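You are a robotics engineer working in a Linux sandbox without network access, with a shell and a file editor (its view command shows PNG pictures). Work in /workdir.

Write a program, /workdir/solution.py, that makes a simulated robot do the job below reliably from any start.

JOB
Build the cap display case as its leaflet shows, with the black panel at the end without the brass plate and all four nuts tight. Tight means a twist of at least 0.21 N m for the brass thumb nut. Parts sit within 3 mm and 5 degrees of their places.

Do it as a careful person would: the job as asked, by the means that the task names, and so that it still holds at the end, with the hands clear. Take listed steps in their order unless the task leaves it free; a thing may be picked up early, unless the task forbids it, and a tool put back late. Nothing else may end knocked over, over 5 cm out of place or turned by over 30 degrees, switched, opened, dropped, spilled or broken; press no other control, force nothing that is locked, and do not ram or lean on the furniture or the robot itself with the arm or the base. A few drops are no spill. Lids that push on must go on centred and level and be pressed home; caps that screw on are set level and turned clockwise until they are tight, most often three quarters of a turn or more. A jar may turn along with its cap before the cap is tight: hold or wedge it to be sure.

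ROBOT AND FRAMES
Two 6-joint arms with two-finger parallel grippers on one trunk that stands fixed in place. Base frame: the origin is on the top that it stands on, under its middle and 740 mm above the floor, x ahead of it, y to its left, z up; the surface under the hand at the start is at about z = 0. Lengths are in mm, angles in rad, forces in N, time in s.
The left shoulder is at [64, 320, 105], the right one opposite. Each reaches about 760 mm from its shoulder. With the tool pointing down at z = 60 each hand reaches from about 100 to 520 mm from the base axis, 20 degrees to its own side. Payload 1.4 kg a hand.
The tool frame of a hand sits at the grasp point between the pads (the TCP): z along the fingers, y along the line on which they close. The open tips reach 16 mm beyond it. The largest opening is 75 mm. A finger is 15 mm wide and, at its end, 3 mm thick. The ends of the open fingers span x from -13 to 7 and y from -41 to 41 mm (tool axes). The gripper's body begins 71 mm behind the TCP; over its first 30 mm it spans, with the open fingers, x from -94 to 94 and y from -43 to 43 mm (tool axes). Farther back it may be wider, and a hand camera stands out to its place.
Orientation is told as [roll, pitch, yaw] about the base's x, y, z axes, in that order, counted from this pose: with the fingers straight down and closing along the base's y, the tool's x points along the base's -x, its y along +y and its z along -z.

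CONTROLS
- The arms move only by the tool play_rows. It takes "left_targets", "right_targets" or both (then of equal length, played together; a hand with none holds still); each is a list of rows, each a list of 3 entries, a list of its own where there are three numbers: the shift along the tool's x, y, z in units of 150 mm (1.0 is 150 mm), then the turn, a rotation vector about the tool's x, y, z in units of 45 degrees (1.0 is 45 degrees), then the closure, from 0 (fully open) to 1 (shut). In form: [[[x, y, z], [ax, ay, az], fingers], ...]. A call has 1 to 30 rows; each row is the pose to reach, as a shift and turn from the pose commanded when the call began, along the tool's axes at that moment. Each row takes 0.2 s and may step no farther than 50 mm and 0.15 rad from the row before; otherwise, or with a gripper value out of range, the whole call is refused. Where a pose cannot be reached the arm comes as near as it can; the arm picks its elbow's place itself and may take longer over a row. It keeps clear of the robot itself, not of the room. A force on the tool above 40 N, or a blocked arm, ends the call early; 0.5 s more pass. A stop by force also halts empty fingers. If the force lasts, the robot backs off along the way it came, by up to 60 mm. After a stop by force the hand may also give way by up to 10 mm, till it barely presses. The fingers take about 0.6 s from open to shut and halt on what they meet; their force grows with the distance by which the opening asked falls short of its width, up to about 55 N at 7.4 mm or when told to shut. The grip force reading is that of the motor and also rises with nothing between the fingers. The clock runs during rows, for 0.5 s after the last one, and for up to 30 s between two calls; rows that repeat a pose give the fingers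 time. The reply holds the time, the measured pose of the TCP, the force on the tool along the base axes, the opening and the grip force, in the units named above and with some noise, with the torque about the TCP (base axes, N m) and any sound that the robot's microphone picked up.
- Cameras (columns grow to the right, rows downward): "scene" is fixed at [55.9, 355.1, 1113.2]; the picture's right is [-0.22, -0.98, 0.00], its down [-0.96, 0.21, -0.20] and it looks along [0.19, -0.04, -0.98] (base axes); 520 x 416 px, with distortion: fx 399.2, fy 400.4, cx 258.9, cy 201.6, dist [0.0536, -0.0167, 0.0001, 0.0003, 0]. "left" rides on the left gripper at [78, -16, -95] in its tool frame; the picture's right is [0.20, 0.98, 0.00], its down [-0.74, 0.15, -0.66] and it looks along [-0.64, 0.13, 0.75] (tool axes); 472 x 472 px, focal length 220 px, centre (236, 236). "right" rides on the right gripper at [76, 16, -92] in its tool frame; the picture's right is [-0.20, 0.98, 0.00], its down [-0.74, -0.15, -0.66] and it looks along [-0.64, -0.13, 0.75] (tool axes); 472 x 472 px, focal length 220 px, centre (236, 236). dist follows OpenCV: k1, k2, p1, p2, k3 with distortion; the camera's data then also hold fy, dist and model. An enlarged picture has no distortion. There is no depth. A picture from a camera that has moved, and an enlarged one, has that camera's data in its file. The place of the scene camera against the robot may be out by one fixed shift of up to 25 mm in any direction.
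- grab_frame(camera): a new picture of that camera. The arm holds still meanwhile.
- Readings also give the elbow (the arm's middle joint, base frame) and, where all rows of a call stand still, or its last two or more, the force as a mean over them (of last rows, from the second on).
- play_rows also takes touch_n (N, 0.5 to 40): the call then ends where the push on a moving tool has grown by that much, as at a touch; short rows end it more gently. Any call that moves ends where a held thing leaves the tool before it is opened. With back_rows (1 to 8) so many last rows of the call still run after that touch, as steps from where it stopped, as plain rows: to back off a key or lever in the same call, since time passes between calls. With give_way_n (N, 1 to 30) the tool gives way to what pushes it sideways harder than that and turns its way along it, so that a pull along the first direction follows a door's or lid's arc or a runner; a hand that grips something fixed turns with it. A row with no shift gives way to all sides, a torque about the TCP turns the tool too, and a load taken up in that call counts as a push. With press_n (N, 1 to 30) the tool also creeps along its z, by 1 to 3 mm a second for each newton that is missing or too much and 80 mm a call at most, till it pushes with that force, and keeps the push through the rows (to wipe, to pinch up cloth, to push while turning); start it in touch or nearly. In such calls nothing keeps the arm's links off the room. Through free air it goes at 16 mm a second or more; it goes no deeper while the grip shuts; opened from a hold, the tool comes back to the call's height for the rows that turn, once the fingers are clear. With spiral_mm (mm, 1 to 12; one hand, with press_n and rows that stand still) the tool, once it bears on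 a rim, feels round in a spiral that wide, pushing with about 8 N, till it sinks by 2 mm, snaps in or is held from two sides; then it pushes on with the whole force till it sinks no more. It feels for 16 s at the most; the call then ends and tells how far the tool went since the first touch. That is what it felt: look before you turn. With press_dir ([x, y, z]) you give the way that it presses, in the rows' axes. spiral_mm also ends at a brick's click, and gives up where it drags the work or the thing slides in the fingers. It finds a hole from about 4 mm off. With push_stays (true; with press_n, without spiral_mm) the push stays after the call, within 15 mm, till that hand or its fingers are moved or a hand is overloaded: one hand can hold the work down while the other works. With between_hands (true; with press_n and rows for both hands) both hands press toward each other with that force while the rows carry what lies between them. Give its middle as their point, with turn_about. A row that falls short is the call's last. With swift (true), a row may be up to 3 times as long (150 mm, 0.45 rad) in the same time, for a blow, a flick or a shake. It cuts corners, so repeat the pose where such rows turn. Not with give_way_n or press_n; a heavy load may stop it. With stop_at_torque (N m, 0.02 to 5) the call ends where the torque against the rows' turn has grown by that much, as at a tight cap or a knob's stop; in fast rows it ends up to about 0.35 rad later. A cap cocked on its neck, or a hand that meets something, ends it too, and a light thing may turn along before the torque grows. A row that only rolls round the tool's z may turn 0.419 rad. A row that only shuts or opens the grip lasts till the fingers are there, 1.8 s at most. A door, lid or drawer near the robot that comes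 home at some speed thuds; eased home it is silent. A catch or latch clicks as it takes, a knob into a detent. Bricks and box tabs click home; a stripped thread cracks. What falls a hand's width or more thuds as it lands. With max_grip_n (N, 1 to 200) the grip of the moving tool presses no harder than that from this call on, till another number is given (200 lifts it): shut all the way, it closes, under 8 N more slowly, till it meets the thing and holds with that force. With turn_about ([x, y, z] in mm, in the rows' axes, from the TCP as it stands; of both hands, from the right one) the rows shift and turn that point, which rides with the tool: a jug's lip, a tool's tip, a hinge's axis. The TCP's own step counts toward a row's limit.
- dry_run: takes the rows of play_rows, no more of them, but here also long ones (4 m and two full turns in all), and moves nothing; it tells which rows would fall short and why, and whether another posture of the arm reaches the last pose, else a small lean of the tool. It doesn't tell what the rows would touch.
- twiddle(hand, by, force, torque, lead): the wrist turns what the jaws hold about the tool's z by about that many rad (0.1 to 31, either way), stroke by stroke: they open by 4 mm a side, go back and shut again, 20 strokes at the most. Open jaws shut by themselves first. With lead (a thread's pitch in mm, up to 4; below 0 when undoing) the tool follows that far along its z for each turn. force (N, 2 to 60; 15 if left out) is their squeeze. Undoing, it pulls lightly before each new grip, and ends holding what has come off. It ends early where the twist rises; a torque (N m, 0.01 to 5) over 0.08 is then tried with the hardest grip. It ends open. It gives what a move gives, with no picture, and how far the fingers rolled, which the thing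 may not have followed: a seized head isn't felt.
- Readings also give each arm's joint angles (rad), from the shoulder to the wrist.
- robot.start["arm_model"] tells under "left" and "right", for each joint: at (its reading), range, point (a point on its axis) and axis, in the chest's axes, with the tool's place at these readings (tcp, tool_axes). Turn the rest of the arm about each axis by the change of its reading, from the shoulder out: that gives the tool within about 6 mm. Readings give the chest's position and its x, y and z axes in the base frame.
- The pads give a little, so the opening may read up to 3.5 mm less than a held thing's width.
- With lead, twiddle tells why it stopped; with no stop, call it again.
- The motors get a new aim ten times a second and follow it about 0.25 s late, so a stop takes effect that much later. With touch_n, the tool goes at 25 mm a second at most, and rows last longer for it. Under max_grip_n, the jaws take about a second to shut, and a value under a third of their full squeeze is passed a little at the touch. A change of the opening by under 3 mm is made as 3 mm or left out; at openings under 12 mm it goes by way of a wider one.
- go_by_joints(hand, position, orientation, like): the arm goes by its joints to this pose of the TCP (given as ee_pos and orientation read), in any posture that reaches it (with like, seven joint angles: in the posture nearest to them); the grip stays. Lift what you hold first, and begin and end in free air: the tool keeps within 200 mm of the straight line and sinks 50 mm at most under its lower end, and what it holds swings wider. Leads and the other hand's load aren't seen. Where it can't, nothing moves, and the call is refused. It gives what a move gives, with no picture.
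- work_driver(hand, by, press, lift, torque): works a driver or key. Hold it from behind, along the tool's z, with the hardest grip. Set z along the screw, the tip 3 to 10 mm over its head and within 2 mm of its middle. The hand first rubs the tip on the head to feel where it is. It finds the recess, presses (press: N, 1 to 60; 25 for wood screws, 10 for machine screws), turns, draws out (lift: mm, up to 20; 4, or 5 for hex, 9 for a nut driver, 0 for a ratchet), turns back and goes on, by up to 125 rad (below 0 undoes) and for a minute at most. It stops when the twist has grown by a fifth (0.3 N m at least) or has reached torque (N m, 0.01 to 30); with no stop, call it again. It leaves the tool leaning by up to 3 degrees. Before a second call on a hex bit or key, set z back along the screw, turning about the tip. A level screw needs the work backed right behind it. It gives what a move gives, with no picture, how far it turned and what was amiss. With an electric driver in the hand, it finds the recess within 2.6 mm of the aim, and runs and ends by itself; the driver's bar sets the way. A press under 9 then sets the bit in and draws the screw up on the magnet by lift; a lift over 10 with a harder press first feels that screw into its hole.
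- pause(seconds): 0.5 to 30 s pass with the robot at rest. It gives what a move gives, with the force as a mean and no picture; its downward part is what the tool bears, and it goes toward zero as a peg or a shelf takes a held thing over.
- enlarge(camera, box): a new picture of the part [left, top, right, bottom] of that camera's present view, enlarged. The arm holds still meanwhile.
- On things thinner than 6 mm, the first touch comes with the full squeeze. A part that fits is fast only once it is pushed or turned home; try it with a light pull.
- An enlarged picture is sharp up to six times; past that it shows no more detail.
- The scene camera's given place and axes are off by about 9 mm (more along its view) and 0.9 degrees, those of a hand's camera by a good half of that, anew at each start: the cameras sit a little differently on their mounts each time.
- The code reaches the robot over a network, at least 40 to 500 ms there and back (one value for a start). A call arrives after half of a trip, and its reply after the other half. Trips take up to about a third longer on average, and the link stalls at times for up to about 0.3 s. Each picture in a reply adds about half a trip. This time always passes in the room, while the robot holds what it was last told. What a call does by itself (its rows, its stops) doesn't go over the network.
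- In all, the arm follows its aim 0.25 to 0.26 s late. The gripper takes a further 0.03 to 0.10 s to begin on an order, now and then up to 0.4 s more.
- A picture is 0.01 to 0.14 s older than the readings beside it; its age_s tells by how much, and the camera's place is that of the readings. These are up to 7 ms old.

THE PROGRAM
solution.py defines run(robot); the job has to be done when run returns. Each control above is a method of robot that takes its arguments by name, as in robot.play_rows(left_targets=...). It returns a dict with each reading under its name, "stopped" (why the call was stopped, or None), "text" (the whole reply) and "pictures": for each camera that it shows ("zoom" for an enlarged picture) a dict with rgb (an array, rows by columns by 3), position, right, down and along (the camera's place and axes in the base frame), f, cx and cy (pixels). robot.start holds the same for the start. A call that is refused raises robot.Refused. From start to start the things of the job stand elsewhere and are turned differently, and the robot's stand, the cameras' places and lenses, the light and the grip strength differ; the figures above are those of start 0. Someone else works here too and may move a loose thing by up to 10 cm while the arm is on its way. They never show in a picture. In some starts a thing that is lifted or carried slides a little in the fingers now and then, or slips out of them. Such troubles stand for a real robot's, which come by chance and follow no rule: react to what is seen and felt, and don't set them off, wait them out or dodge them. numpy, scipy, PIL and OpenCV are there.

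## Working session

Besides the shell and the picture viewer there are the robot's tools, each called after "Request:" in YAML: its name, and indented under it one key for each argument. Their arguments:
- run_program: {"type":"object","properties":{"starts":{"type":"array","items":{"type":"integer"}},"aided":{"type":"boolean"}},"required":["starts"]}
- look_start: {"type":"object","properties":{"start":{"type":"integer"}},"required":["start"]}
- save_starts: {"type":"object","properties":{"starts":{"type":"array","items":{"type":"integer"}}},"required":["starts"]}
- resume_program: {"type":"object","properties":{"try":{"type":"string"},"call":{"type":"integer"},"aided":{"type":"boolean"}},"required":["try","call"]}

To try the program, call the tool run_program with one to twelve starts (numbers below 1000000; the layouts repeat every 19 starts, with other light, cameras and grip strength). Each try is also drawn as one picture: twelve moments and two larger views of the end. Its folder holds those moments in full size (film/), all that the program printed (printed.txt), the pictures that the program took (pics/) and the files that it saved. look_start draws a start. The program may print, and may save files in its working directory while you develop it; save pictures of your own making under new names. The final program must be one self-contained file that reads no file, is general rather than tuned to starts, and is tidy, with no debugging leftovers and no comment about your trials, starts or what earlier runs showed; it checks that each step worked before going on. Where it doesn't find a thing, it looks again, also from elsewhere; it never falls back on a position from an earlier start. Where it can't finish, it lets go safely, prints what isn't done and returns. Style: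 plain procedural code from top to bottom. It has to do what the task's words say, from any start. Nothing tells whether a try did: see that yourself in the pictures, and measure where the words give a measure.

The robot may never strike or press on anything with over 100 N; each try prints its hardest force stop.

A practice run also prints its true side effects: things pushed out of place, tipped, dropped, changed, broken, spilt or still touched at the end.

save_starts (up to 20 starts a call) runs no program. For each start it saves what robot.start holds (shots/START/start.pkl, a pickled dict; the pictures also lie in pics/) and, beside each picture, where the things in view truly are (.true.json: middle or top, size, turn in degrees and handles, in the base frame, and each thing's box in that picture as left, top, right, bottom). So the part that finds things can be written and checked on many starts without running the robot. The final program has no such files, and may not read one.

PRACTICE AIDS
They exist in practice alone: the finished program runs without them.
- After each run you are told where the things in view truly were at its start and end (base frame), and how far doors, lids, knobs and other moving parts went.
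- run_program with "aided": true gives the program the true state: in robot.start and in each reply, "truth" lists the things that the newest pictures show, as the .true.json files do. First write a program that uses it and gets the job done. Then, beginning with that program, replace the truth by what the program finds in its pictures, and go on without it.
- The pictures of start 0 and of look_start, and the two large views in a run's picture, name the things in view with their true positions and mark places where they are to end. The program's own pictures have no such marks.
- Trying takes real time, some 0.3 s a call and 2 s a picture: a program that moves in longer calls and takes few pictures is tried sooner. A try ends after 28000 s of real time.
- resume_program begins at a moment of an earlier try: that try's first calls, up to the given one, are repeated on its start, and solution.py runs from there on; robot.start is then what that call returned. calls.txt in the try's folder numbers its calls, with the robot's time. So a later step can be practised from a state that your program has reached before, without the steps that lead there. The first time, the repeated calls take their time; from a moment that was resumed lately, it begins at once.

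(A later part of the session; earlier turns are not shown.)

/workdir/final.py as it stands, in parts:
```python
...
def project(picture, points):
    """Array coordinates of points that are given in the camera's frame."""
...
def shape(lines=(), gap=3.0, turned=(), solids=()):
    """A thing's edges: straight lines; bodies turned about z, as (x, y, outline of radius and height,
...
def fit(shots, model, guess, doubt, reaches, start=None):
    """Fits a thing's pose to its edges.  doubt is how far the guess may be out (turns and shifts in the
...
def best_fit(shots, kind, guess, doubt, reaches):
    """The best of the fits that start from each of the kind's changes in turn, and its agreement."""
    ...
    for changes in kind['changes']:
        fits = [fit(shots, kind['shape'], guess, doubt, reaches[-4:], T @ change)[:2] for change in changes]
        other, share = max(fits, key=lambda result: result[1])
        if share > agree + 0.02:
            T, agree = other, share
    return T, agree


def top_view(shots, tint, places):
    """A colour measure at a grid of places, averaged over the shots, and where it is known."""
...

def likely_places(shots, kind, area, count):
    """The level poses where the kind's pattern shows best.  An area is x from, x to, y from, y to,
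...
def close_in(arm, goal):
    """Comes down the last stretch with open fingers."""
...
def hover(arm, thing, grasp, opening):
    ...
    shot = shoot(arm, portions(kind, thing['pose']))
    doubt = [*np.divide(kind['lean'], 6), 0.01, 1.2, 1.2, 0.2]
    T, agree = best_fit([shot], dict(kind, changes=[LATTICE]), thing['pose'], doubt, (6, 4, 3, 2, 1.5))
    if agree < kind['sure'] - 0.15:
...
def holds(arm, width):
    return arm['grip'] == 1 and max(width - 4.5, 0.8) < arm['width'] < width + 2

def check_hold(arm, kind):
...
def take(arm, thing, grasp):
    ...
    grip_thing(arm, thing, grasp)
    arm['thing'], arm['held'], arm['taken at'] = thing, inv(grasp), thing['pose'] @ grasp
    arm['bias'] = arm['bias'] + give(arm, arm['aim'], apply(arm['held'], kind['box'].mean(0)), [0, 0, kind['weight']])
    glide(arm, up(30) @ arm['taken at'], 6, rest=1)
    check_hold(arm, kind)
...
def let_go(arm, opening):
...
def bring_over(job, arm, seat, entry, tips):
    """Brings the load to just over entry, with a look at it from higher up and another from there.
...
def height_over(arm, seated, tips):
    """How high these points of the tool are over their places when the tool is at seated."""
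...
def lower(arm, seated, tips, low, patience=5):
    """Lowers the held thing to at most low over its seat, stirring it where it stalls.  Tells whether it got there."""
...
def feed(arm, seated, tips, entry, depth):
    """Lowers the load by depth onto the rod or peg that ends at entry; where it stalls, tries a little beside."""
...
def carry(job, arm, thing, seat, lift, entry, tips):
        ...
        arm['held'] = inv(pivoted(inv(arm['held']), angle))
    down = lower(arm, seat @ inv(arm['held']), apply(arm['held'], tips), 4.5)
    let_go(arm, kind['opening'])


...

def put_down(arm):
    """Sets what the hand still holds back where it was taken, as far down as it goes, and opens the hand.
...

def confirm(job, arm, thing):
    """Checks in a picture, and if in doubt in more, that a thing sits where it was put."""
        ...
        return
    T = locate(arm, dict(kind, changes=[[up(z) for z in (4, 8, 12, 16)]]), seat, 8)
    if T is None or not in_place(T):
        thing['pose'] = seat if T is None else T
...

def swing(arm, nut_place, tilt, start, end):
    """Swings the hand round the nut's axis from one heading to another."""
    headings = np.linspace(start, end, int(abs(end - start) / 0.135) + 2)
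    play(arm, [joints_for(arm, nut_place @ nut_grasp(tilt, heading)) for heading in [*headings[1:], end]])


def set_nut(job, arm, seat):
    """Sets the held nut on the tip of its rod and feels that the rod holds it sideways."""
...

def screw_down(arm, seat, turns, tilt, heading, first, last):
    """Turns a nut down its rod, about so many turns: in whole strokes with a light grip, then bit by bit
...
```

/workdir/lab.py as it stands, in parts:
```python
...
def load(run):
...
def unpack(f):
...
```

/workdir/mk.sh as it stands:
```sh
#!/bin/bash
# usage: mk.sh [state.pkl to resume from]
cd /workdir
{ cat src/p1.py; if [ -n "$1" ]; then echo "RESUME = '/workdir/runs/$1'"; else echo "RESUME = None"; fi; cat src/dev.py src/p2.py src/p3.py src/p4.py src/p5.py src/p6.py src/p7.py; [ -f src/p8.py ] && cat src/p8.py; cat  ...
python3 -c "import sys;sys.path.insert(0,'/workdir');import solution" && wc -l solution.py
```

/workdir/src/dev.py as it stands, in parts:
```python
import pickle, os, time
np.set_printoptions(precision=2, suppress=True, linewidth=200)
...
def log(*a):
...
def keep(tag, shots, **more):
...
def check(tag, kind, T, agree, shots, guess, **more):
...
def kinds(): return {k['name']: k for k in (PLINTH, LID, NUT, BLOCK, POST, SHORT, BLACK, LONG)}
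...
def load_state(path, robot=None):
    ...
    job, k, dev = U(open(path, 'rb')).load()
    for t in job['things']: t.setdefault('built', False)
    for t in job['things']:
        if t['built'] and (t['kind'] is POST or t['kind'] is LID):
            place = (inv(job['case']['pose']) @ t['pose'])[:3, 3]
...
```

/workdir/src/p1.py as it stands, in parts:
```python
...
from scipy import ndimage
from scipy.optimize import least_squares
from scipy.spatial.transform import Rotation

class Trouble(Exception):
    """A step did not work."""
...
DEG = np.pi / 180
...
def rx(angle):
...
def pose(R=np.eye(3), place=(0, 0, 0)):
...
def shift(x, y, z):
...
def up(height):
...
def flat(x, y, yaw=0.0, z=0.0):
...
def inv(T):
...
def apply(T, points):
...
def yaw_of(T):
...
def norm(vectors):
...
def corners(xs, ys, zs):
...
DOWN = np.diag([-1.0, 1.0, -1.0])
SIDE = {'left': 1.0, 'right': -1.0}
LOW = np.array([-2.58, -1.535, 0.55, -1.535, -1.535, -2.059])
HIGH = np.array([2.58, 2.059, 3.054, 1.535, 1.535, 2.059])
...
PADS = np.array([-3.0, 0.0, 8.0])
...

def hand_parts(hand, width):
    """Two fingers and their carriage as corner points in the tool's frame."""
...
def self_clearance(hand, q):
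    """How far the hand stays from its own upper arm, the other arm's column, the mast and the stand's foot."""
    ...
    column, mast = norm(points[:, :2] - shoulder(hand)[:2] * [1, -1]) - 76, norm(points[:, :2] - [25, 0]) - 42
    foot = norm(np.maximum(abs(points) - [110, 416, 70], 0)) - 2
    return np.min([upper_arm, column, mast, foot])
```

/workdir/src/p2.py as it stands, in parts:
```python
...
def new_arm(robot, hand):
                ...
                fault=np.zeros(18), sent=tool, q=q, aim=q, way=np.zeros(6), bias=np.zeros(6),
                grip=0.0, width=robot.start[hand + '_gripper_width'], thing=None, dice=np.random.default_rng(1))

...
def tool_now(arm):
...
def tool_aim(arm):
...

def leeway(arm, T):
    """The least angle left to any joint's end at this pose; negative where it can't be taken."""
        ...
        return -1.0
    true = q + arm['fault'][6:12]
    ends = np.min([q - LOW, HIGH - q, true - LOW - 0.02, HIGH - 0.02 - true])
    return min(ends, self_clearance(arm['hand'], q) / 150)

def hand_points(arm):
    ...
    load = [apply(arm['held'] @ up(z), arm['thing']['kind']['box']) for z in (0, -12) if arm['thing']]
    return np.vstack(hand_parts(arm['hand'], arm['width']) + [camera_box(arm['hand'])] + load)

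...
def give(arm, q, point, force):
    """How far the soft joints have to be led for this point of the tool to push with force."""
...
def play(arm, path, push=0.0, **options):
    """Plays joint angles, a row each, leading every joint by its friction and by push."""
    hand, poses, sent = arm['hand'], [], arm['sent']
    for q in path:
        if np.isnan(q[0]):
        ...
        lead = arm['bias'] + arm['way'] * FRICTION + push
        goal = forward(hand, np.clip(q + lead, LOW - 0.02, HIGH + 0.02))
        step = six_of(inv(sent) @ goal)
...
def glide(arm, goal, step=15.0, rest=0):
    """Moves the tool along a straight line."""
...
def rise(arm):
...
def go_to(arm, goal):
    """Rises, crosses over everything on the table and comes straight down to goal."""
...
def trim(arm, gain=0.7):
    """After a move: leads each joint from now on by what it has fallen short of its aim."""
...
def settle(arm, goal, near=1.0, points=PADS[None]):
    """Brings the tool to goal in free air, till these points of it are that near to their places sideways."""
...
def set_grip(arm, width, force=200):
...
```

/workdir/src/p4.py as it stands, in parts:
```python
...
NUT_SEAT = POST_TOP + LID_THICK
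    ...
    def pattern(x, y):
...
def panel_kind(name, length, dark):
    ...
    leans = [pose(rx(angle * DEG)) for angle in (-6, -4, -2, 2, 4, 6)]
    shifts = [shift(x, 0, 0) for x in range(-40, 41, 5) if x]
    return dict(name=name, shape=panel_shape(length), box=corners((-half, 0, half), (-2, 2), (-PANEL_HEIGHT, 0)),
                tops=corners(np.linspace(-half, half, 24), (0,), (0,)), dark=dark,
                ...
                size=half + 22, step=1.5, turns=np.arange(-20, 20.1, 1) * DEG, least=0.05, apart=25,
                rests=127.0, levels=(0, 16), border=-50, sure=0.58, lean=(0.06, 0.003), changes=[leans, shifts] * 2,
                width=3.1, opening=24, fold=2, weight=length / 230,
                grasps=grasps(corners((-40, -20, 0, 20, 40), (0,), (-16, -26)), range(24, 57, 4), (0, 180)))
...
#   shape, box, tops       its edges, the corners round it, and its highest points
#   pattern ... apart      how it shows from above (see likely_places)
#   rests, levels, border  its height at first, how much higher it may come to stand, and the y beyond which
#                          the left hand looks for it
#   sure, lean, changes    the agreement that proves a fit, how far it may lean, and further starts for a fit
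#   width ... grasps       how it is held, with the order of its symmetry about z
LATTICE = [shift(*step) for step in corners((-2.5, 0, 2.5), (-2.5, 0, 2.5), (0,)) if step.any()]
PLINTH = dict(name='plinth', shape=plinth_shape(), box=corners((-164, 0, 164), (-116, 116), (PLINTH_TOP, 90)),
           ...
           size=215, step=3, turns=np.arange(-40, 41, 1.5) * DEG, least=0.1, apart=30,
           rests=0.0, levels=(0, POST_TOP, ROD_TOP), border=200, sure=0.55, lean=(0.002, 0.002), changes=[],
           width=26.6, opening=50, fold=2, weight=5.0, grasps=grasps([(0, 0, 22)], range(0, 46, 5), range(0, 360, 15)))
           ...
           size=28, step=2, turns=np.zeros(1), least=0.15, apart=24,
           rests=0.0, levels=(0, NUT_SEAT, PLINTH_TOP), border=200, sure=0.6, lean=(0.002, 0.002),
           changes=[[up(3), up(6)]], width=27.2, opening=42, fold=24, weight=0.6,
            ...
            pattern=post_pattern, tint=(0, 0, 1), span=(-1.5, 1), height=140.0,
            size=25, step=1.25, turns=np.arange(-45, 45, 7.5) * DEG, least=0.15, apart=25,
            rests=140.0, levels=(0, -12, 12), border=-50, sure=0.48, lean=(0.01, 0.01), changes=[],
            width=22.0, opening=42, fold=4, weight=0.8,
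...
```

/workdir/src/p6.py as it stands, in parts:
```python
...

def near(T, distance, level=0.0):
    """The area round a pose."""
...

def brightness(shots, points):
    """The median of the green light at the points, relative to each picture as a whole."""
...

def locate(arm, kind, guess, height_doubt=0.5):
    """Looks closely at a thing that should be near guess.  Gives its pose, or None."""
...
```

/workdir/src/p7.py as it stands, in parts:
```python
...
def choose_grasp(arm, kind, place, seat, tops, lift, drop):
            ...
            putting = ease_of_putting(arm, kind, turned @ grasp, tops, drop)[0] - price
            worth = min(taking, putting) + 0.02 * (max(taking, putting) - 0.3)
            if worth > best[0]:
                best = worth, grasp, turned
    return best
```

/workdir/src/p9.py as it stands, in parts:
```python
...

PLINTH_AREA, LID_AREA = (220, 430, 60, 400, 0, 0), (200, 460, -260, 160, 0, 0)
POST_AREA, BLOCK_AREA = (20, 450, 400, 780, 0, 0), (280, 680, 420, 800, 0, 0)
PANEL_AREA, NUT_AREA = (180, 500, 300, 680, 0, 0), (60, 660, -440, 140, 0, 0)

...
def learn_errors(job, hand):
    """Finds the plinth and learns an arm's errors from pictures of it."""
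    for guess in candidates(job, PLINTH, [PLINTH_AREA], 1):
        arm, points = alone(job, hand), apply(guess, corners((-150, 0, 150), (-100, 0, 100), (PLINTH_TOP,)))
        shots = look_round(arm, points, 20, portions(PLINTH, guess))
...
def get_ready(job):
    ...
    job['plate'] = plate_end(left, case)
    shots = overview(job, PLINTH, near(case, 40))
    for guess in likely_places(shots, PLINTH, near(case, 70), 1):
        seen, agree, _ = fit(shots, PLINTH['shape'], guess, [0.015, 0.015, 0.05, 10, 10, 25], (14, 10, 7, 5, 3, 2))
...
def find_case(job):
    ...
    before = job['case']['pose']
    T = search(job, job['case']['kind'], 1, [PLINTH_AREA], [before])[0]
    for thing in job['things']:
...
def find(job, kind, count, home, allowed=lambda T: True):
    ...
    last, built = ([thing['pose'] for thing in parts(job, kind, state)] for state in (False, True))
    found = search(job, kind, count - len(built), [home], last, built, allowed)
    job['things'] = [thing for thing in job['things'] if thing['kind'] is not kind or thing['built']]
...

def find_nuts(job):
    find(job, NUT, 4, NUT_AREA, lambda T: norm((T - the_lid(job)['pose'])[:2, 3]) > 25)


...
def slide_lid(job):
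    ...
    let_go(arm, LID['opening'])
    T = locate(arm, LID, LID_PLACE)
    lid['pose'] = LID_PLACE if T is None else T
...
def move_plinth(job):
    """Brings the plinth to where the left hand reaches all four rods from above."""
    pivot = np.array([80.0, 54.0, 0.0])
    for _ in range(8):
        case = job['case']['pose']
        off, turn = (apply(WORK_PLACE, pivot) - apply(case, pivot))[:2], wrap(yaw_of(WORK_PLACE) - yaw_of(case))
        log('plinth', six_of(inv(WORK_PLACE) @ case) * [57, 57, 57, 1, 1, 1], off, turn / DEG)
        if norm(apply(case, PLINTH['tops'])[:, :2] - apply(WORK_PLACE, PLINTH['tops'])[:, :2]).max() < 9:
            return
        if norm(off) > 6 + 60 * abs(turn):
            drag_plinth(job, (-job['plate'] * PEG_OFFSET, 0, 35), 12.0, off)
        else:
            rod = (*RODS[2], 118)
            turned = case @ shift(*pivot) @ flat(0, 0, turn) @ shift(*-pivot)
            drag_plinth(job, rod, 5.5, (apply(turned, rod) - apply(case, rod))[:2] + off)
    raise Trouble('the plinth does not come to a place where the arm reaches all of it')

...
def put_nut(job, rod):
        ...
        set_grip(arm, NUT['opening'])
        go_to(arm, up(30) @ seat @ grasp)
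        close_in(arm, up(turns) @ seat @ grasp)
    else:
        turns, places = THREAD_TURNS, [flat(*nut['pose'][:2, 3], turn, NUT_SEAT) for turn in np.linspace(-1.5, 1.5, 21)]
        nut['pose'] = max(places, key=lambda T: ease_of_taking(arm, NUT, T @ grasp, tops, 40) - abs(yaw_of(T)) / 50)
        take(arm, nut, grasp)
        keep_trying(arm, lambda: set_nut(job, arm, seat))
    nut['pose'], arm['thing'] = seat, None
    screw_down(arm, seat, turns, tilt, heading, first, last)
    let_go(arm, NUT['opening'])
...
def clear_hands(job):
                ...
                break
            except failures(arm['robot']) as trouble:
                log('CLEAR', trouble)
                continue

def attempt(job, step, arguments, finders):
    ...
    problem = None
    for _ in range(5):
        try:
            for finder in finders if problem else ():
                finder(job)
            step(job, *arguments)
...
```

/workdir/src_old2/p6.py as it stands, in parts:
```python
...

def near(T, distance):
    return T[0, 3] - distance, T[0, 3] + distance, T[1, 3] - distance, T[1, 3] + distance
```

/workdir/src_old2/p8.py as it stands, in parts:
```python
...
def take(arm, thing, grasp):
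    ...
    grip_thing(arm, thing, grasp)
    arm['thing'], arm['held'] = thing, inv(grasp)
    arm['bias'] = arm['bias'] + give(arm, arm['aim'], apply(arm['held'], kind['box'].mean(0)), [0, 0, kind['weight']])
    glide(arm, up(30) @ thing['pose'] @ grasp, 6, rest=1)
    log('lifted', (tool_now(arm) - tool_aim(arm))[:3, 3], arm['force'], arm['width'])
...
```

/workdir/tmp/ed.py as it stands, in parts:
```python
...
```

```bash
cd /workdir; awk '/STEP 7/{f=1} /STEP 8/{f=0} f' runs/029_start33/out.txt | grep -v "case_" | cut -c1-190 | head -70; grep -B12 -A3 "1941\] TROUBLE" runs/029_start23/out.txt | cut -c1-160
```

```text
[1228] STEP 7 post 2
[1228] grasp post 0.07 tilt 48 [  0.   0. -32.]
[1235] hover post [238.4 607.4 139.7] d [-0.  -0.1 -0.1] [ 4.5 -1.   0.5] yaw -41.7 lean [-0.4 -0.6] agree 0.55 
[1241] gripped 0.0 [-0.15  0.19  0.04  1.78  0.75  0.92]
[1241] WIDTH 0.0
[1241] TROUBLE the post is not in the fingers
[1259] locate plinth [302.6  98.3   0.8] d [-0.1 -0.   0.1] [-0.2  0.1  0.8] yaw 11.6 lean [-0.   0.1] agree 0.67 
[1269] locate post [238.9 606.4 140.3] d [0.1 0.2 6.1] [ 1.1 -0.4  0.6] yaw -35.6 lean [-0.3 -0.8] agree 0.50 
[1279] locate post [317.5 605.8 140.8] d [ 0.5 -0.1  1.3] [-1.3 -1.5  1.8] yaw -13.6 lean [ 0.1 -0.5] agree 0.82 
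[1289] locate post [304.  543.4 138.6] d [0.  0.2 0.4] [ 1.3 -1.2 -0.1] yaw -13.8 lean [ 0.2 -0.2] agree 0.77 
[1290] grasp post 0.06 tilt 48 [  0.   0. -32.]
[1296] hover post [240.4 606.7 140.4] d [-0.  -0.   1.4] [1.  1.1 0.1] yaw -34.1 lean [-0.3 -0.7] agree 0.56 
[1303] gripped 0.0 [-0.1   0.16  0.13  1.72 -0.55  0.76]
[1303] WIDTH 0.0
[1303] TROUBLE the post is not in the fingers
[1321] locate plinth [303.2  98.3   0.2] d [-0.  0.  0.] [ 0.6 -0.1  0.2] yaw 11.6 lean [0. 0.] agree 0.75 
[1330] locate post [241.7 607.6 140.1] d [-0.6  0.3  4.7] [ 0.6  1.4 -0.4] yaw -29.4 lean [ 0.3 -0.4] agree 0.43 
[1340] locate post [318.3 605.6 140.1] d [-0.2  0.3  0. ] [ 0.8 -0.  -0.7] yaw -13.6 lean [ 0.4 -0.4] agree 0.73 
[1350] locate post [303.5 543.4 139.6] d [ 0.3 -0.  -0.1] [-0.5 -0.1  1. ] yaw -13.9 lean [ 0.1 -0.5] agree 0.88 
[1360] locate post [240.  606.2 141.8] d [0.2 0.5 1.8] [ 0.  -0.6  1.8] yaw -32.4 lean [ 0.3 -0.5] agree 0.45 
[1370] locate post [239.6 605.5 129.8] d [ 0.4 -0.   3.4] [ 0.  -1.4  1.8] yaw -30.7 lean [-0.2 -0.4] agree 0.45 
[1380] locate post [240.1 606.9 154. ] d [ 0.1  0.1 -0.9] [-0.3  0.   2. ] yaw -35.0 lean [ 0.1 -0.2] agree 0.46 
[1397] locate post [197.4 588.8 140.2] d [-0.6  0.2 -1.2] [0.6 0.6 0.2] yaw -72.9 lean [0.6 0. ] agree 0.39 
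[1406] locate post [153.8 589.9 140.2] d [-0.1  0.   1.7] [-0.4  0.7  0.2] yaw -10.0 lean [0.  0.1] agree 0.32 
[1416] locate post [220.5 600.2 139.7] d [ 0.4  0.1 -1.8] [ 1.   1.  -0.3] yaw -58.4 lean [-0.3 -0.3] agree 0.49 
[1417] grasp post 0.07 tilt 48 [  0.   0. -32.]
[1423] hover post [222.4 600.3 139.6] d [0.  0.  2.4] [ 0.9  1.7 -0.1] yaw -56.1 lean [-0.3 -0.4] agree 0.54 
[1428] gripped 0.0 [-0.04  0.4  -0.02  2.25  1.08  1.35]
[1428] WIDTH 0.0
[1428] TROUBLE the post is not in the fingers
[1447] locate plinth [302.4  98.2   0.4] d [-0.2  0.   0.2] [-0.8  0.1  0.4] yaw 11.8 lean [-0.   0.2] agree 0.63 
[1458] locate post [318.2 605.3 140.3] d [-0.1 -0.6 -0.5] [ 0.  -0.3  0.2] yaw -14.0 lean [-0.1 -0.1] agree 0.92 
[1468] locate post [302.3 543.3 141.2] d [-0.6 -0.3 -1.5] [-1.2 -0.4  1.6] yaw -15.4 lean [-0.   0.2] agree 0.81 
[1478] locate post [221.4 600.5 138.8] d [ 0.7 -0.2  3.7] [-0.7 -0.8 -0.8] yaw -52.3 lean [-1.  -0.6] agree 0.45 
[1487] locate post [222.5 602.3 138.5] d [-0.4 -0.3 -1. ] [-1.6  1.2 -1.5] yaw -57.1 lean [0.2 0.5] agree 0.41 
[1497] locate post [222.3 600.3 128.4] d [ 0.3 -0.  -2.4] [-0.  -0.1  0.4] yaw -58.5 lean [-0.3 -0.1] agree 0.39 
[1507] locate post [222.5 600.3 152.6] d [-0.1 -0.1 -3.7] [ 0.  -0.   0.6] yaw -59.8 lean [-0.   0.1] agree 0.39 
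[1524] locate post [196.2 588.5 140.5] d [-0.   0.3  3. ] [ 0.6 -0.2  0.5] yaw -68.1 lean [ 0.1 -0.3] agree 0.41 
[1533] locate post [171.2 586.3 140.8] d [-0.1 -0.2  1.2] [0.3 0.  0.8] yaw -92.3 lean [0.1 0.2] agree 0.31 
[1543] locate post [219.5 599.  139.6] d [ 0.2  0.3 -4.1] [ 1.5 -0.1 -0.4] yaw -60.2 lean [-0.  -0.4] agree 0.38 
[1553] locate post [255.  621.8 140. ] d [ 0.1 -0.   3.1] [-1.2 -0.2  0. ] yaw -15.5 lean [-0.  -0.1] agree 0.77 
[1554] grasp post 0.07 tilt 39 [  0.   0. -32.]
[1559] hover post [301.7 543.8 140.6] d [ 0.2 -0.   1.1] [-0.6  0.3 -0.5] yaw -14.3 lean [-0.1 -0. ] agree 0.90 
[1562] gripped 21.8 [-0.15  0.08 -0.49 -0.06  0.29  0.08]
[1563] lifted [ 0.21  0.12 -1.37] [ 1.2  0.5 -1.9] 21.8
[1575] held post [137.5 165.8 310.2] d [0.2 0.1 1.3] [ 0.2 -2.1 -1. ] yaw -76.8 lean [-0.7  0.1] agree 0.83 
[1583] held post [139.9 163.4 294.3] d [-0.1  0.6 -1.3] [ 1.1 -0.5 -0.6] yaw -79.8 lean [-0.3 -0.1] agree 0.90 
[1586] lower 144.8 [[0.2, -0.5, 144.8]] [-0.5 -0.1 -0.7] 21.8
[1587] lower 131.8 [[-0.2, -1.0, 131.8]] [1.8 1.3 0.5] 21.8
[1587] lower 131.8 [[-0.3, -0.8, 131.8]] [1.8 1.3 0.5] 21.8
[1588] lower 108.7 [[-0.3, -0.2, 108.7]] [ 0.4  0.9 -0.2] 21.8
[1589] lower 86.9 [[0.1, 0.2, 86.9]] [ 0.3 -0.6 -0.1] 21.8
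[1590] lower 70.0 [[0.1, -0.7, 70.0]] [ 1.1  0.4 -0.3] 21.8
[1596] held post [138.5 168.9 212.6] d [-0.1 -2.1 -0.6] [-5.5 -0.3 -1.3] yaw -79.0 lean [-0.2  2. ] agree 0.89 
[1596] half way 0.5
[1599] lower 68.2 [[0.7, -2.9, 68.2]] [ 0.5  1.3 -2.4] 21.8
[1600] lower 48.6 [[-0.1, 0.4, 48.6]] [-1.1  3.2  3.6] 21.8
[1601] lower 27.5 [[-0.4, 1.4, 27.5]] [0.4 1.6 1.6] 21.8
[1602] lower 7.3 [[-0.5, 2.0, 7.3]] [-0.1  0.7  3.7] 21.8
[1603] lower 1.2 [[-0.9, 1.8, 1.2]] [0.4 0.4 0.5] 21.8
[1603] DOWN
[1608] confirm post [140.  164.1 143. ] d [-0.  -0.1  0.1] [ 0.3  0.4 -1. ] yaw -78.1 lean [-0.   0.1] agree 0.81 
[1608] CHECKPOINT 8 real 1496 s
[1898] twist 3.55 0.01 26.6
[1902] twist 3.31 0.07 27.0
[1906] twist 3.07 0.04 27.4
[1910] twist 2.84 0.05 27.7
[1914] twist 2.60 0.01 27.4
[1918] twist 2.36 0.01 25.5
[1922] twist 2.13 0.04 25.8
[1926] twist 1.89 0.03 26.2
[1930] twist 1.66 0.03 26.6
[1934] twist 1.42 0.05 27.0
[1938] twist 1.18 0.03 27.4
[1941] WIDTH 29.3
[1941] TROUBLE the nut is not in the fingers
[1958] locate plinth [305.2  96.9  -0.1] d [0.2 0.1 0.2] [ 1.8  0.  -0.1] yaw 11.2 lean [ 0.1 -0.2] agree 0.47 
[1969] locate nut [178.9 -27.4 148.3] d [ 0.   0.  -0.1] [-2.1  0.2  1.1] yaw 0.2 lean [ 0. -0.] agree 0.80 
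[1978] locate nut [234.  132.7 147.6] d [ 0.  -0.  -3.8] [-2.9  0.9  0.4] yaw 7.4 lean [-0. -0.] agree 0.75 
```

```bash
cd /workdir/tmp; python3 - <<'EOF'
from ed import *
sub('p1',[("from scipy.optimize import least_squares\n",""),
("def hand_parts(hand, width):","def hand_parts(width):"),
("""    foot = norm(np.maximum(abs(points) - [110, 416, 70], 0)) - 2
""","""    beyond = abs(points) - [110, 416, 70]
    foot = norm(np.maximum(beyond, 0)) + np.minimum(beyond.max(1), 0) - 2
""")])
sub('p2',[("""def leeway(arm, T):""",'''def joint_ends(arm):
    """The lowest and highest readings of the joints: an end is met by the reading or by the true angle."""
    errors = arm['fault'][6:12]
    return LOW + np.maximum(0.02 - errors, 0), HIGH - np.maximum(0.02 + errors, 0)


def leeway(arm, T):'''),
("""    true = q + arm['fault'][6:12]
    ends = np.min([q - LOW, HIGH - q, true - LOW - 0.02, HIGH - 0.02 - true])
    return min(ends, self_clearance(arm['hand'], q) / 150)""","""    low, high = joint_ends(arm)
    return min((q - low).min(), (high - q).min(), self_clearance(arm['hand'], q) / 150)"""),
("hand_parts(arm['hand'], arm['width'])","hand_parts(arm['width'])"),
("""    hand, poses, sent = arm['hand'], [], arm['sent']
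""","""    hand, poses, sent, (low, high) = arm['hand'], [], arm['sent'], joint_ends(arm)
"""),
("np.clip(q + lead, LOW - 0.02, HIGH + 0.02)","np.clip(q + lead, low - 0.025, high + 0.025)"),
("thing=None, dice=np.random.default_rng(1))","thing=None, whim=0.0,\n                dice=np.random.default_rng(1))"),
])
sub('p3',[("hand_parts(arm['hand'], arm['width'])","hand_parts(arm['width'])"),
("""        fits = [fit(shots, kind['shape'], guess, doubt, reaches[-4:], T @ change)[:2] for change in changes]
        other, share = max(fits, key=lambda result: result[1])
        if share > agree + 0.02:
            T, agree = other, share
""","""        fits = [(*fit(shots, kind['shape'], guess @ change, doubt, reaches[-4:], T @ change)[:2], guess @ change)
                for change in changes]
        best = max(fits, key=lambda result: result[1])
        if best[1] > agree + 0.02:
            T, agree, guess = best
""")])
cut('p3','def likely_places',None,'''def pattern_view(shots, kind, places):
    """How the kind's colour stands out at a grid of places."""
    view, known = top_view(shots, kind['tint'], places)
    return np.float32(np.clip(view - (np.median(view[known]) if known.any() else 0), *kind['span']) * known)


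def pattern_grid(kind):
    half = int(kind['size'] / kind['step'])
    return np.mgrid[-half:half + 1, -half:half + 1] * kind['step']


def pattern_score(shots, kind, T):
    """How well the kind's pattern shows at a pose."""
    u, v = pattern_grid(kind)
    view = pattern_view(shots, kind, apply(T, np.dstack([u, v, 0 * u + kind['height'] - kind['rests']])))
    return min((kernel * view).sum() for kernel in kind['pattern'](u, v))


def likely_places(shots, kind, area, levels, count):
    """The level poses where the kind's pattern shows best, the best first.  An area is x from, x to, y from,
    y to and the most likely yaw; the levels tell how much higher than at first the thing may stand there."""
    step, (u, v), found = kind['step'], pattern_grid(kind), []
    xs, ys = (np.arange(low - u.max(), high + u.max() + step, step) for low, high in (area[:2], area[2:4]))
    turns, half = area[4] + kind['turns'], len(u) // 2
    patterns = [kind['pattern'](u * np.cos(a) + v * np.sin(a), v * np.cos(a) - u * np.sin(a)) for a in turns]
    for level in levels:
        view = pattern_view(shots, kind, np.dstack(np.broadcast_arrays(xs[:, None], ys, kind['height'] + level)))
        scores = np.array([np.min([cv2.matchTemplate(view, np.float32(kernel), cv2.TM_CCORR) for kernel in kernels], 0)
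                           for kernels in patterns])
        best, turn_of = scores.max(0), turns[scores.argmax(0)]
        i, j = np.indices(best.shape)
        for _ in range(count):
            a, b = np.unravel_index(best.argmax(), best.shape)
            found.append((best[a, b], flat(xs[a + half], ys[b + half], turn_of[a, b], kind['rests'] + level)))
            best[np.hypot(i - a, j - b) * step < kind['apart']] = -9
    return [T for score, T in sorted(found, key=lambda place: -place[0]) if score > kind['least']]


''')
sub('p4',[("""    shifts = [shift(x, 0, 0) for x in range(-40, 41, 5) if x]
""","""    sways = [up(-PANEL_HEIGHT) @ pose(rx(angle * DEG)) @ up(PANEL_HEIGHT) for angle in (-5, -2.5, 2.5, 5)]
    shifts = [shift(x, 0, 0) for x in range(-40, 41, 5) if x]
"""),
("""                rests=127.0, levels=(0, 16), border=-50, sure=0.58, lean=(0.06, 0.003), changes=[leans, shifts] * 2,
""","""                plain=0.3, rests=127.0, levels=(0, 16), border=-50, sure=0.58, lean=(0.06, 0.003),
                changes=[leans + sways, shifts] * 2, sways=sways,
"""),
("least=0.15, apart=25,\n            rests=140.0","least=0.15, apart=25, plain=0.7,\n            rests=140.0"),
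("border=200, sure=0.55,","border=200, sure=0.52,"),
("border=200, sure=0.6,","border=200, sure=0.55,"),
("#   pattern ... apart      how it shows from above (see likely_places)\n","#   pattern ... apart      how it shows from above (see likely_places), and the score that is plain proof\n"),
("and further starts for a fit\n","and further starts for a fit\n#   sways                  how it may have tipped over in its slot\n"),
])
cut('p6','def near(T','def brightness','''def near(T, distance):
    """The area round a pose."""
    return T[0, 3] - distance, T[0, 3] + distance, T[1, 3] - distance, T[1, 3] + distance, yaw_of(T)


def overview(job, kind, area, levels):
    """Enlarged pictures from the scene camera that together show the area."""
    park(job['right'])
    park(job['left'], -0.7 if area[2] + area[3] > 700 else None)
    robot, shots, reach = job['left']['robot'], [], kind['size']
    whole, eye = job['scene picture'], job['scene camera']
    xs, ys = (np.linspace(low - reach, high + reach, int((high - low + 2 * reach) / (220 * kind['step'])) + 2)
              for low, high in (area[:2], area[2:4]))
    for x, y in itertools.product(zip(xs, xs[1:]), zip(ys, ys[1:])):
        spots = project(whole, apply(inv(eye), corners(x, y, np.add(levels, kind['height']))))
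        box = np.clip([spots.min(0) - 3, spots.max(0) + 3], 0, whole['rgb'].shape[1::-1]).astype(int)
        if (box[1] - box[0]).min() > 20:
            picture = robot.enlarge(camera='scene', box=box.ravel().tolist())['pictures']['zoom']
            shots.append(dict(pictures=[picture], eye=eye, hidden=np.zeros(picture['rgb'].shape[:2], bool)))
    keep('over_' + kind['name'].split()[0], shots)
    return shots


def survey(job, kind, area, levels, views):
    """Shots of an area: so many by a hand's camera or, for no views, those of the scene camera."""
    log('SURVEY', kind['name'], views, np.array(area), levels)
    if not views:
        return overview(job, kind, area, levels)
    spots = corners(np.linspace(*area[:2], 8), np.linspace(*area[2:4], 8), np.add(levels, kind['height']))
    shots = look_round(looker(job, kind, np.mean(area[2:4])), spots, views)
    keep('survey_' + kind['name'].split()[0], shots, area=area, levels=levels)
    return shots


''')
cut('p6','def locate',None,'''def other_panel(shots, kind, T, agree):
    """Whether the panel that was fitted at T is one of the other colour, or a shorter one."""
    if kind['dark'] != (brightness(shots, apply(T, kind['tops'])) < 0.68):
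        log('bright %.2f' % brightness(shots, apply(T, kind['tops'])))
        return True
    ends = [T @ shift(x, 0, 0) for x in (-48, 48) if kind is LONG]
    return any(fit(shots, SHORT['shape'], end, [0.003] * 3 + [5, 1, 1], (6, 3, 2, 1.5))[1] > agree + 0.08 for end in ends)


def examine(shots, kind, guess, height_doubt):
    """Fits a thing near guess.  Gives its pose, and how surely it is there by its edges and its pattern."""
    reaches = (12, 8, 5, 3, 2, 1.5) if kind['step'] > 2 else (6, 4, 3, 2, 1.5)
    T, agree = best_fit(shots, kind, guess, [*kind['lean'], 0.1, 8, 8, height_doubt], reaches)
    check('locate', kind, T, agree, shots, guess)
    if 'dark' in kind and other_panel(shots, kind, T, agree):
        log('other panel')
        return T, 0.0
    if 'plain' in kind:
        log('pattern %.2f' % pattern_score(shots, kind, T))
        agree -= 0.15 * np.clip(1 - pattern_score(shots, kind, T) / kind['plain'], 0, 1)
    return T, agree


def locate(arm, kind, guess, height_doubt=0.5):
    """Looks closely at a thing that should be near guess, and once more if in doubt.
    Gives its pose or None, and the shots."""
    shots, T = [], guess
    for _ in range(2):
        shots += look_round(arm, apply(T, np.vstack([kind['box'], kind['tops']])), 3, portions(kind, T))
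        T, proof = examine(shots, kind, T, height_doubt)
        if proof < kind['sure'] + 0.12:
            for start in likely_places(shots, kind, near(guess, 0.6 * kind['apart']), [guess[2, 3] - kind['rests']], 1):
                T, proof = max((T, proof), examine(shots, kind, start, height_doubt), key=lambda result: result[1])
        if not -0.15 < proof - kind['sure'] < 0.05:
            break
    return T if proof > kind['sure'] else None, shots


def search(job, kind, count, home, last, others=(), allowed=lambda T: True):
    """Finds the poses of so many things of a kind, apart from the others: where they were last, else round
    there on whatever they may have come to stand, else in their home area, in ever more pictures."""
    found, seen, levels = [], [], kind['levels'] if last else (0,)

    def is_new(T, failed=()):
        tried = any(norm((T - other)[:3, 3]) < kind['apart'] / 2 for other in failed)
        return allowed(T) and not tried and all(norm((T - other)[:2, 3]) > kind['apart'] for other in [*others, *found])

    def is_at(guess):
        T, shots = locate(looker(job, kind, guess[1, 3]), kind, guess, 2 if last else 0.5)
        seen.extend(shots)
        if T is None or not is_new(T):
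            return False
        found.append(T)
        return True

    areas = [near(T, 130) for T in last if not (is_new(T) and is_at(T))] + [home]
    for views, area in itertools.product((10, 0, 16), areas):
        if len(found) < count:
            shots, failed = survey(job, kind, area, levels, views), []
            seen.extend(shots if views else [])
            while shots and len(found) < count and len(failed) < 3:
                places = likely_places(seen if views else shots, kind, area, levels, 10)
                guess = next((T for T in places if is_new(T, failed)), None)
                if guess is None:
                    break
                if not is_at(guess):
                    failed.append(guess)
    if len(found) < count:
        raise Trouble(f"the {kind['name']} is not to be seen")
    return found


''')
sub('p7',[("""            worth = min(taking, putting) + 0.02 * (max(taking, putting) - 0.3)
""","""            worth = min(taking, putting) + 0.02 * (max(taking, putting) - 0.3)
            worth -= max(worth, 0) * arm['whim'] * arm['dice'].random()
"""),
("""comes down by drop at the other.\"\"\"""","""comes down by drop at the other.
    The arm's whim lets it choose another way that is nearly as good.\"\"\"""")])
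sub('p8',[("""dict(kind, changes=[LATTICE]), thing['pose'], doubt, (6, 4, 3, 2, 1.5))""","""dict(kind, changes=changes), thing['pose'], doubt, (6, 4, 3, 2, 1.5))"""),
("""    doubt = [*np.divide(kind['lean'], 6), 0.01, 1.2, 1.2, 0.2]
""","""    doubt, changes = [*np.divide(kind['lean'], 6), 0.01, 1.2, 1.2, 0.2], [kind.get('sways', []) + LATTICE]
"""),
("< arm['width'] < width + 2","< arm['width'] < width + 3"),
("""    arm['thing'], arm['held'], arm['taken at'] = thing, inv(grasp), thing['pose'] @ grasp
""","""    arm['thing'], arm['held'] = thing, inv(grasp)
"""),
("up(30) @ arm['taken at'], 6","up(30) @ thing['pose'] @ grasp, 6"),
("""    down = lower(arm, seat @ inv(arm['held']), apply(arm['held'], tips), 4.5)
    log('DOWN' if down else 'NOT DOWN')
""","""    lower(arm, seat @ inv(arm['held']), apply(arm['held'], tips), 4.5)
    log('DOWN' if height_over(arm, seat @ inv(arm['held']), apply(arm['held'], tips)).max() < 4.5 else 'NOT DOWN')
"""),
("""    T = locate(arm, dict(kind, changes=[[up(z) for z in (4, 8, 12, 16)]]), seat, 8)
""","""    by_edges = {key: value for key, value in kind.items() if key != 'plain'}
    T, _ = locate(arm, dict(by_edges, changes=[[up(z) for z in (4, 8, 12, 16)]]), seat, 8)
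"""),
("""def swing(arm, nut_place, tilt, start, end):""","""def swing(arm, nut_place, tilt, start, end, push=0.0):"""),
("for heading in [*headings[1:], end]])","for heading in [*headings[1:], end]], push)"),
])
cut('p8','def put_down','def confirm','''def put_back(arm):
    """Sets the load back upright where it was taken; where it stalls, tries a little beside."""
    place, foot = arm['thing']['pose'], [(0, 0, arm['thing']['kind']['box'][:, 2].min() + 8)]
    seated = flat(*apply(place, foot)[0, :2], yaw_of(place), place[2, 3]) @ inv(arm['held'])
    tips = apply(arm['held'], foot)
    go_to(arm, up(50) @ seated)
    trim(arm)
    for aside in 0, 2, -2, 4, -4, 0:
        settle(arm, up(45) @ seated @ shift(0, aside, 0), 0.7, tips)
        log('PUT BACK', aside)
        if lower(arm, seated @ shift(0, aside, 0), tips, 4.5, 1):
            return


def put_down(arm):
    """Puts back what the hand still holds, and opens it.  A thing that it has lost is taken to be under it."""
    thing = arm['thing']
    if thing and holds(arm, thing['kind']['width']):
        put_back(arm)
    elif thing:
        under = tool_now(arm) @ arm['held']
        if norm((under - thing['pose'])[:2, 3]) > 12:
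            thing['pose'] = flat(*under[:2, 3], yaw_of(under), thing['kind']['rests'])
    if arm['grip'] == 1:
        let_go(arm, min(arm['width'] + 20, 75))
    rise(arm)


''')
cut('p8','def set_nut','def screw_down','''def start_nut(job, arm, seat, tilt, heading, last):
    """Sets the held nut on the tip of its rod, turns it in under a light push and feels that the thread holds it."""
    seated, tips = bring_over(job, arm, seat, ROD_TOP - seat[2, 3], np.zeros((1, 3)))
    feed(arm, seated, tips, ROD_TOP - seat[2, 3], 2.2)
    level, places = up(height_over(arm, seated, tips)[0]) @ seated, []
    for side in 7, -7, 0:
        glide(arm, level @ shift(0, side, 0), 4, rest=1)
        places.append(apply(tool_now(arm), tips)[0])
    log('captive', norm(places[0] - places[1]))
    if norm(places[0] - places[1]) > 8:
        raise Trouble('the nut does not sit on its rod')
    swing(arm, up(THREAD_TURNS) @ seat, tilt, heading, last, give(arm, arm['q'], PADS, [0, 0, -4]))
    turned, height = tool_aim(arm), apply(tool_now(arm), tips)[0, 2]
    glide(arm, up(9) @ turned, 4, rest=1)
    rise_by = apply(tool_now(arm), tips)[0, 2] - height
    log('pulled %.1f from %.1f' % (rise_by, height - seat[2, 3]), arm['force'])
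    if rise_by > 6.5:
        raise Trouble('the thread does not take the nut')
    glide(arm, turned, 4, rest=1)


''')
cut('p8','def screw_down',None,'''def screw_down(arm, seat, turns, tilt, first, last):
    """Turns a nut down its rod, about so many turns: in whole strokes with a light grip, then bit by bit
    till the twist says that it is tight.  The hand begins at the last heading of a stroke."""
    while turns > -THREAD_TURNS - 1:
        place, near_end = up(max(turns, 0)) @ seat, turns < 0.9
        set_grip(arm, 38)
        swing(arm, place, tilt, last, first)
        trim(arm, 0.4)
        set_grip(arm, 0, 200 if near_end else 15)
        check_hold(arm, NUT)
        headings = np.linspace(first, last, int((first - last) / (7 * DEG)) + 2 if near_end else 2)
        for start, end in zip(headings, headings[1:]):
            turns -= (start - end) / (2 * np.pi)
            swing(arm, place, tilt, start, end)
            log('twist %.2f' % turns, arm['torque'][2], arm['width'])
            if near_end and arm['torque'][2] > 0.46:
                return
    raise Trouble('the nut does not get tight')


''')
sub('p9',[("(220, 430, 60, 400, 0, 0), (200, 460, -260, 160, 0, 0)","(220, 430, 60, 400, 0), (200, 460, -260, 160, 0)"),
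("(20, 450, 400, 780, 0, 0), (280, 680, 420, 800, 0, 0)","(20, 450, 400, 780, 0), (280, 680, 420, 800, 0)"),
("(180, 500, 300, 680, 0, 0), (60, 660, -440, 140, 0, 0)","(180, 500, 300, 680, 0), (60, 660, -440, 140, 0)"),
("""    for guess in candidates(job, PLINTH, [PLINTH_AREA], 1):
""","""    surveys = (survey(job, PLINTH, PLINTH_AREA, (0,), views) for views in (0, 8, 14))
    for guess in (T for shots in surveys if shots for T in likely_places(shots, PLINTH, PLINTH_AREA, (0,), 1)):
"""),
("overview(job, PLINTH, near(case, 40))","overview(job, PLINTH, near(case, 40), (0,))"),
("near(case, 70), 1)","near(case, 70), (0,), 1)"),
("1, [PLINTH_AREA], [before])","1, PLINTH_AREA, [before])"),
("[home], last, built","home, last, built"),
("""def find_nuts(job):
    find(job, NUT, 4, NUT_AREA, lambda T: norm((T - the_lid(job)['pose'])[:2, 3]) > 25)
""",'''def ground_under(job, T):
    """The height of what a thing at T lies on: the lid, the plinth or the table."""
    heights = [0.0]
    for thing, top in (the_lid(job), LID_THICK), (job['case'], PLINTH_TOP):
        x, y, z = (inv(thing['pose']) @ T)[:3, 3]
        if abs(x) < 164 and abs(y) < 116 and z > top - 12:
            heights.append(thing['pose'][2, 3] + top)
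    return max(heights)


def find_nuts(job):
    find(job, NUT, 4, NUT_AREA, lambda T: norm((T - the_lid(job)['pose'])[:2, 3]) > 25)
    for nut in parts(job, NUT):
        nut['pose'] = flat(*nut['pose'][:2, 3], yaw_of(nut['pose']), ground_under(job, nut['pose']))
'''),
("T = locate(arm, LID, LID_PLACE)","T, _ = locate(arm, LID, LID_PLACE)"),
("""    for _ in range(8):
        case = job['case']['pose']""","""    for tolerance in range(8, 16):
        case = job['case']['pose']"""),
(""".max() < 9:
            return
        if norm(off) > 6 + 60 * abs(turn):
            drag_plinth(job, (-job['plate'] * PEG_OFFSET, 0, 35), 12.0, off)
        else:
            rod = (*RODS[2], 118)
            turned = case @ shift(*pivot) @ flat(0, 0, turn) @ shift(*-pivot)
            drag_plinth(job, rod, 5.5, (apply(turned, rod) - apply(case, rod))[:2] + off)
""",""".max() < tolerance:
            return
        rod_off = (apply(WORK_PLACE, rod) - apply(case, rod))[:2]
        if norm(off) > 6 + 60 * abs(turn) or norm(rod_off) < 6:
            drag_plinth(job, (-job['plate'] * PEG_OFFSET, 0, 35), 12.0, off)
        else:
            drag_plinth(job, rod, 5.5, rod_off)
"""),
("    pivot = np.array([80.0, 54.0, 0.0])\n","    pivot, rod = (80, 54, 0), (*RODS[2], 118)\n"),
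("""        go_to(arm, up(30) @ seat @ grasp)
        close_in(arm, up(turns) @ seat @ grasp)
""","""        go_to(arm, up(30) @ seat @ nut_grasp(tilt, last))
        close_in(arm, up(turns) @ seat @ nut_grasp(tilt, last))
"""),
("""        turns, places = THREAD_TURNS, [flat(*nut['pose'][:2, 3], turn, NUT_SEAT) for turn in np.linspace(-1.5, 1.5, 21)]
""","""        turns = THREAD_TURNS - (heading - last) / (2 * np.pi)
        places = [flat(*nut['pose'][:2, 3], turn, NUT_SEAT) for turn in np.linspace(-1.5, 1.5, 21)]
"""),
("lambda: set_nut(job, arm, seat))","lambda: start_nut(job, arm, seat, tilt, heading, last))"),
("screw_down(arm, seat, turns, tilt, heading, first, last)","screw_down(arm, seat, turns, tilt, first, last)"),
("""            except failures(arm['robot']) as trouble:
                log('CLEAR', trouble)
""","""            except failures(arm['robot']):
                log('CLEAR', sys.exc_info()[1])
"""),
("""    for _ in range(5):
        try:
            for finder""","""    for _ in range(5):
        job['left']['whim'] = job['right']['whim'] = 0.5 if problem else 0.0
        try:
            for finder"""),
])
sub('dev',[("import pickle, os, time","import pickle, os, time, sys"),("    for t in job['things']: t.setdefault('built', False)\n","    for t in job['things']: t.setdefault('built', False)\n    for h in SIDE: job[h].setdefault('whim', 0.0)\n")])
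EOF
cd ..; ./mk.sh; cat lab.py | head -40
```

```text
2011 solution.py
import sys,pickle,glob,time
sys.path.insert(0,'/workdir')
import numpy as np,cv2
from PIL import Image
np.set_printoptions(precision=2,suppress=True,linewidth=200)
def load_src(*names):
    g={}
    for n in names: exec(compile(open(f'/workdir/src/{n}.py').read(),f'/workdir/src/{n}.py','exec'),g)
    return g
def load(run):
    L=pickle.load(open(f'/workdir/runs/{run}/log.pkl','rb'))
    for l in L:
        for p in l['pics']: p['rgb']=cv2.imdecode(p['rgb'],1)
    return L
def bright(rgb,g=0.7): return np.ascontiguousarray((255*(rgb/255)**g).astype('uint8'))
def grid(ims,cols,out='/workdir/tmp/a.png',flip=True,scale=1):
    ims=[i if i.ndim==3 else np.dstack([i]*3) for i in ims]
    h=max(i.shape[0] for i in ims);w=max(i.shape[1] for i in ims)
    M=Image.new('RGB',(w*cols,h*((len(ims)+cols-1)//cols)))
    for k,i in enumerate(ims): M.paste(Image.fromarray(np.ascontiguousarray(i[::-1,::-1] if flip else i)),(k%cols*w,k//cols*h))
    if scale!=1: M=M.resize((int(M.width*scale),int(M.height*scale)),Image.LANCZOS)
    M.save(out)
RUNS=['010_start0','010_start8']+['011_start%d'%i for i in(1,3,4,9,11,17)]
def arms_shots(G,L,faults=None):
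    arms={}
    for l in L:
        h=l['hand']
        arm=arms.setdefault(h,dict(hand=h,lens=l['lens'],fault=np.zeros(18) if faults is None else faults[h],load=np.zeros((0,3))))
        arm['width']=l['width'];arm['q']=l['q'].copy();arm['q'][0]=l['motor']-.0023*l['way'][0]
        l['shot']=G['new_shot'](arm,l['pics'])
    return arms
def truths(L):
    t={}
    for l in L:
        for x in l['truth']:
            if all(np.hypot(*np.subtract(x['centre'],y['centre'])[:2])>3 for y in t.get(x['name'],[])): t.setdefault(x['name'],[]).append(x)
    return t
def overlay(G,shot,k,items,g=.7):
    p=shot['pictures'][k];im=bright(p['rgb'],g)
    for model,T in items:
```

```bash
cd /workdir/tmp; sed -i 's/border=-50, sure=0.48,/border=-50, sure=0.5,/' ../src/p4.py; cat > lb7.py <<'EOF'
from t4 import *
K=kinds(); G['check']=lambda *a,**k:None; G['log']=lambda *a:None
R=pickle.load(open('ds2.pkl','rb'))
sel=[r for r in R if 'panel' in r[1] and ((norm(r[2][:2])<8 and r[3]<0.73) or (norm(r[2][:2])>=8 and r[3]>0.57))]
for f,k,e,ag,_,sc,_ in sel:
    d=unpack(f); t0=time.time(); kind=K[k]
    T,p=examine(d['shots'],kind,d['guess'],0.5); t1=time.time()
    st=likely_places(d['shots'],kind,near(d['guess'],15),[0],1)
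    p2=examine(d['shots'],kind,st[0],0.5) if st else (T,-1)
    print(f[14:32],k,'err',e[:2].round(),'old %.2f'%ag,'new %.2f'%p,(T-d['T'])[:2,3].round(),'re %.2f'%p2[1],(p2[0]-d['T'])[:2,3].round(),'%.1fs'%(t1-t0),flush=True)
EOF
python3 lb7.py
```

```text
027_start1/k0307_l black panel err [-1.  0.] old 0.72 new 0.72 [0. 0.] re 0.71 [0. 0.] 5.2s
027_start10/k0259_ long panel err [15. -7.] old 0.67 new 0.69 [-36.  -0.] re 0.86 [-17.  -0.] 4.5s
027_start10/k0284_ long panel err [21.  6.] old 0.65 new 0.75 [-23.  -0.] re 0.75 [-23.  -0.] 8.8s
027_start10/k0301_ short panel err [-4.  1.] old 0.73 new 0.72 [1. 0.] re 0.71 [1. 0.] 5.1s
027_start3/k0329_l black panel err [-0. -0.] old 0.68 new 0.68 [0. 0.] re 0.68 [0. 0.] 3.5s
027_start6/k0256_l long panel err [-2.  1.] old 0.72 new 0.72 [0. 0.] re 0.72 [0. 0.] 4.1s
027_start7/k0288_l short panel err [-1.  2.] old 0.62 new 0.61 [-0. -0.] re 0.61 [ 0. -0.] 5.6s
027_start7/k0306_l black panel err [-0.  2.] old 0.69 new 0.67 [-0. -0.] re 0.69 [0. 0.] 4.4s
027_start8/k0266_l long panel err [-2. -0.] old 0.64 new 0.67 [1. 0.] re 0.69 [0. 0.] 3.8s
027_start9/k0355_l long panel err [-3. -0.] old 0.72 new 0.71 [ 0. -0.] re 0.71 [0. 0.] 4.3s
027_start9/k0385_l short panel err [-2.  0.] old 0.73 new 0.75 [ 0. -0.] re 0.75 [ 0. -0.] 5.8s
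029_start19/k0272_ long panel err [-6. -3.] old 0.69 new 0.75 [ 3. -1.] re 0.75 [ 3. -1.] 5.1s
029_start19/k0307_ black panel err [-1. -1.] old 0.69 new 0.69 [0. 0.] re 0.67 [0. 0.] 8.3s
029_start20/k0307_ black panel err [ 0. -0.] old 0.72 new 0.70 [-0.  0.] re 0.70 [-0.  0.] 6.2s
029_start23/k0257_ long panel err [-6.  2.] old 0.68 new 0.65 [0. 0.] re 0.67 [2. 2.] 4.0s
029_start23/k0287_ short panel err [-3.  3.] old 0.63 new 0.69 [-0.  2.] re 0.70 [-1.  2.] 3.2s
029_start26/k0459_ long panel err [ 58. -68.] old 0.60 new 0.00 [0. 0.] re 0.00 [ 0. -0.] 4.1s
029_start26/k0559_ short panel err [27. 81.] old 0.63 new 0.62 [8. 1.] re 0.63 [8. 1.] 5.9s
029_start26/k0928_ long panel err [ 58. -67.] old 0.60 new 0.00 [ 0. -0.] re 0.00 [ 0. -0.] 5.7s
029_start26/k0963_ short panel err [-39. -21.] old 0.57 new 0.48 [0. 0.] re 0.65 [38. 22.] 5.5s
029_start26/k1046_ short panel err [-56.  68.] old 0.59 new 0.58 [-3. -1.] re 0.58 [-3. -1.] 3.8s
029_start26/k1087_ short panel err [-61.  72.] old 0.58 new 0.38 [-0.  2.] re 0.64 [ 2. -9.] 4.7s
029_start26/k1212_ short panel err [-66.  75.] old 0.59 new 0.41 [ 3. -1.] re 0.67 [  6. -15.] 3.8s
029_start26/k1225_ short panel err [-0. -4.] old 0.56 new 0.41 [-5. -1.] re 0.72 [-1. 10.] 4.3s
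029_start26/k1263_ short panel err [-70.  75.] old 0.61 new 0.43 [23.  3.] re 0.18 [56. 10.] 5.3s
029_start26/k1297_ black panel err [-0.  1.] old 0.68 new 0.56 [ 0. -0.] re 0.56 [ 0. -0.] 6.8s
029_start26/k1779_ long panel err [ 58. -66.] old 0.60 new 0.00 [0. 0.] re 0.00 [0. 0.] 3.5s
029_start26/k2203_ long panel err [-1.  1.] old 0.72 new 0.72 [ 0. -0.] re 0.71 [ 1. -2.] 3.8s
029_start26/k2228_ long panel err [ 58. -66.] old 0.61 new 0.00 [ 0. -0.] re 0.00 [ 0. -0.] 3.4s
029_start26/k2530_ short panel err [-66. 105.] old 0.71 new 0.54 [0. 0.] re 0.76 [ 1. -2.] 4.0s
029_start29/k0620_ black panel err [-2. -1.] old 0.58 new 0.55 [-0.  0.] re 0.56 [-0.  0.] 4.2s
029_start33/k0476_ long panel err [ 0. -1.] old 0.68 new 0.69 [-0.  0.] re 0.68 [-0. -0.] 5.4s
029_start35/k0267_ long panel err [-2. -0.] old 0.70 new 0.69 [ 0. -0.] re 0.69 [0. 0.] 4.6s
029_start35/k0280_ long panel err [ 3. -7.] old 0.60 new 0.67 [-5. -1.] re 0.80 [-4. -0.] 3.6s
029_start35/k0402_ black panel err [-1. -0.] old 0.72 new 0.72 [0. 0.] re 0.70 [0. 0.] 4.1s
```

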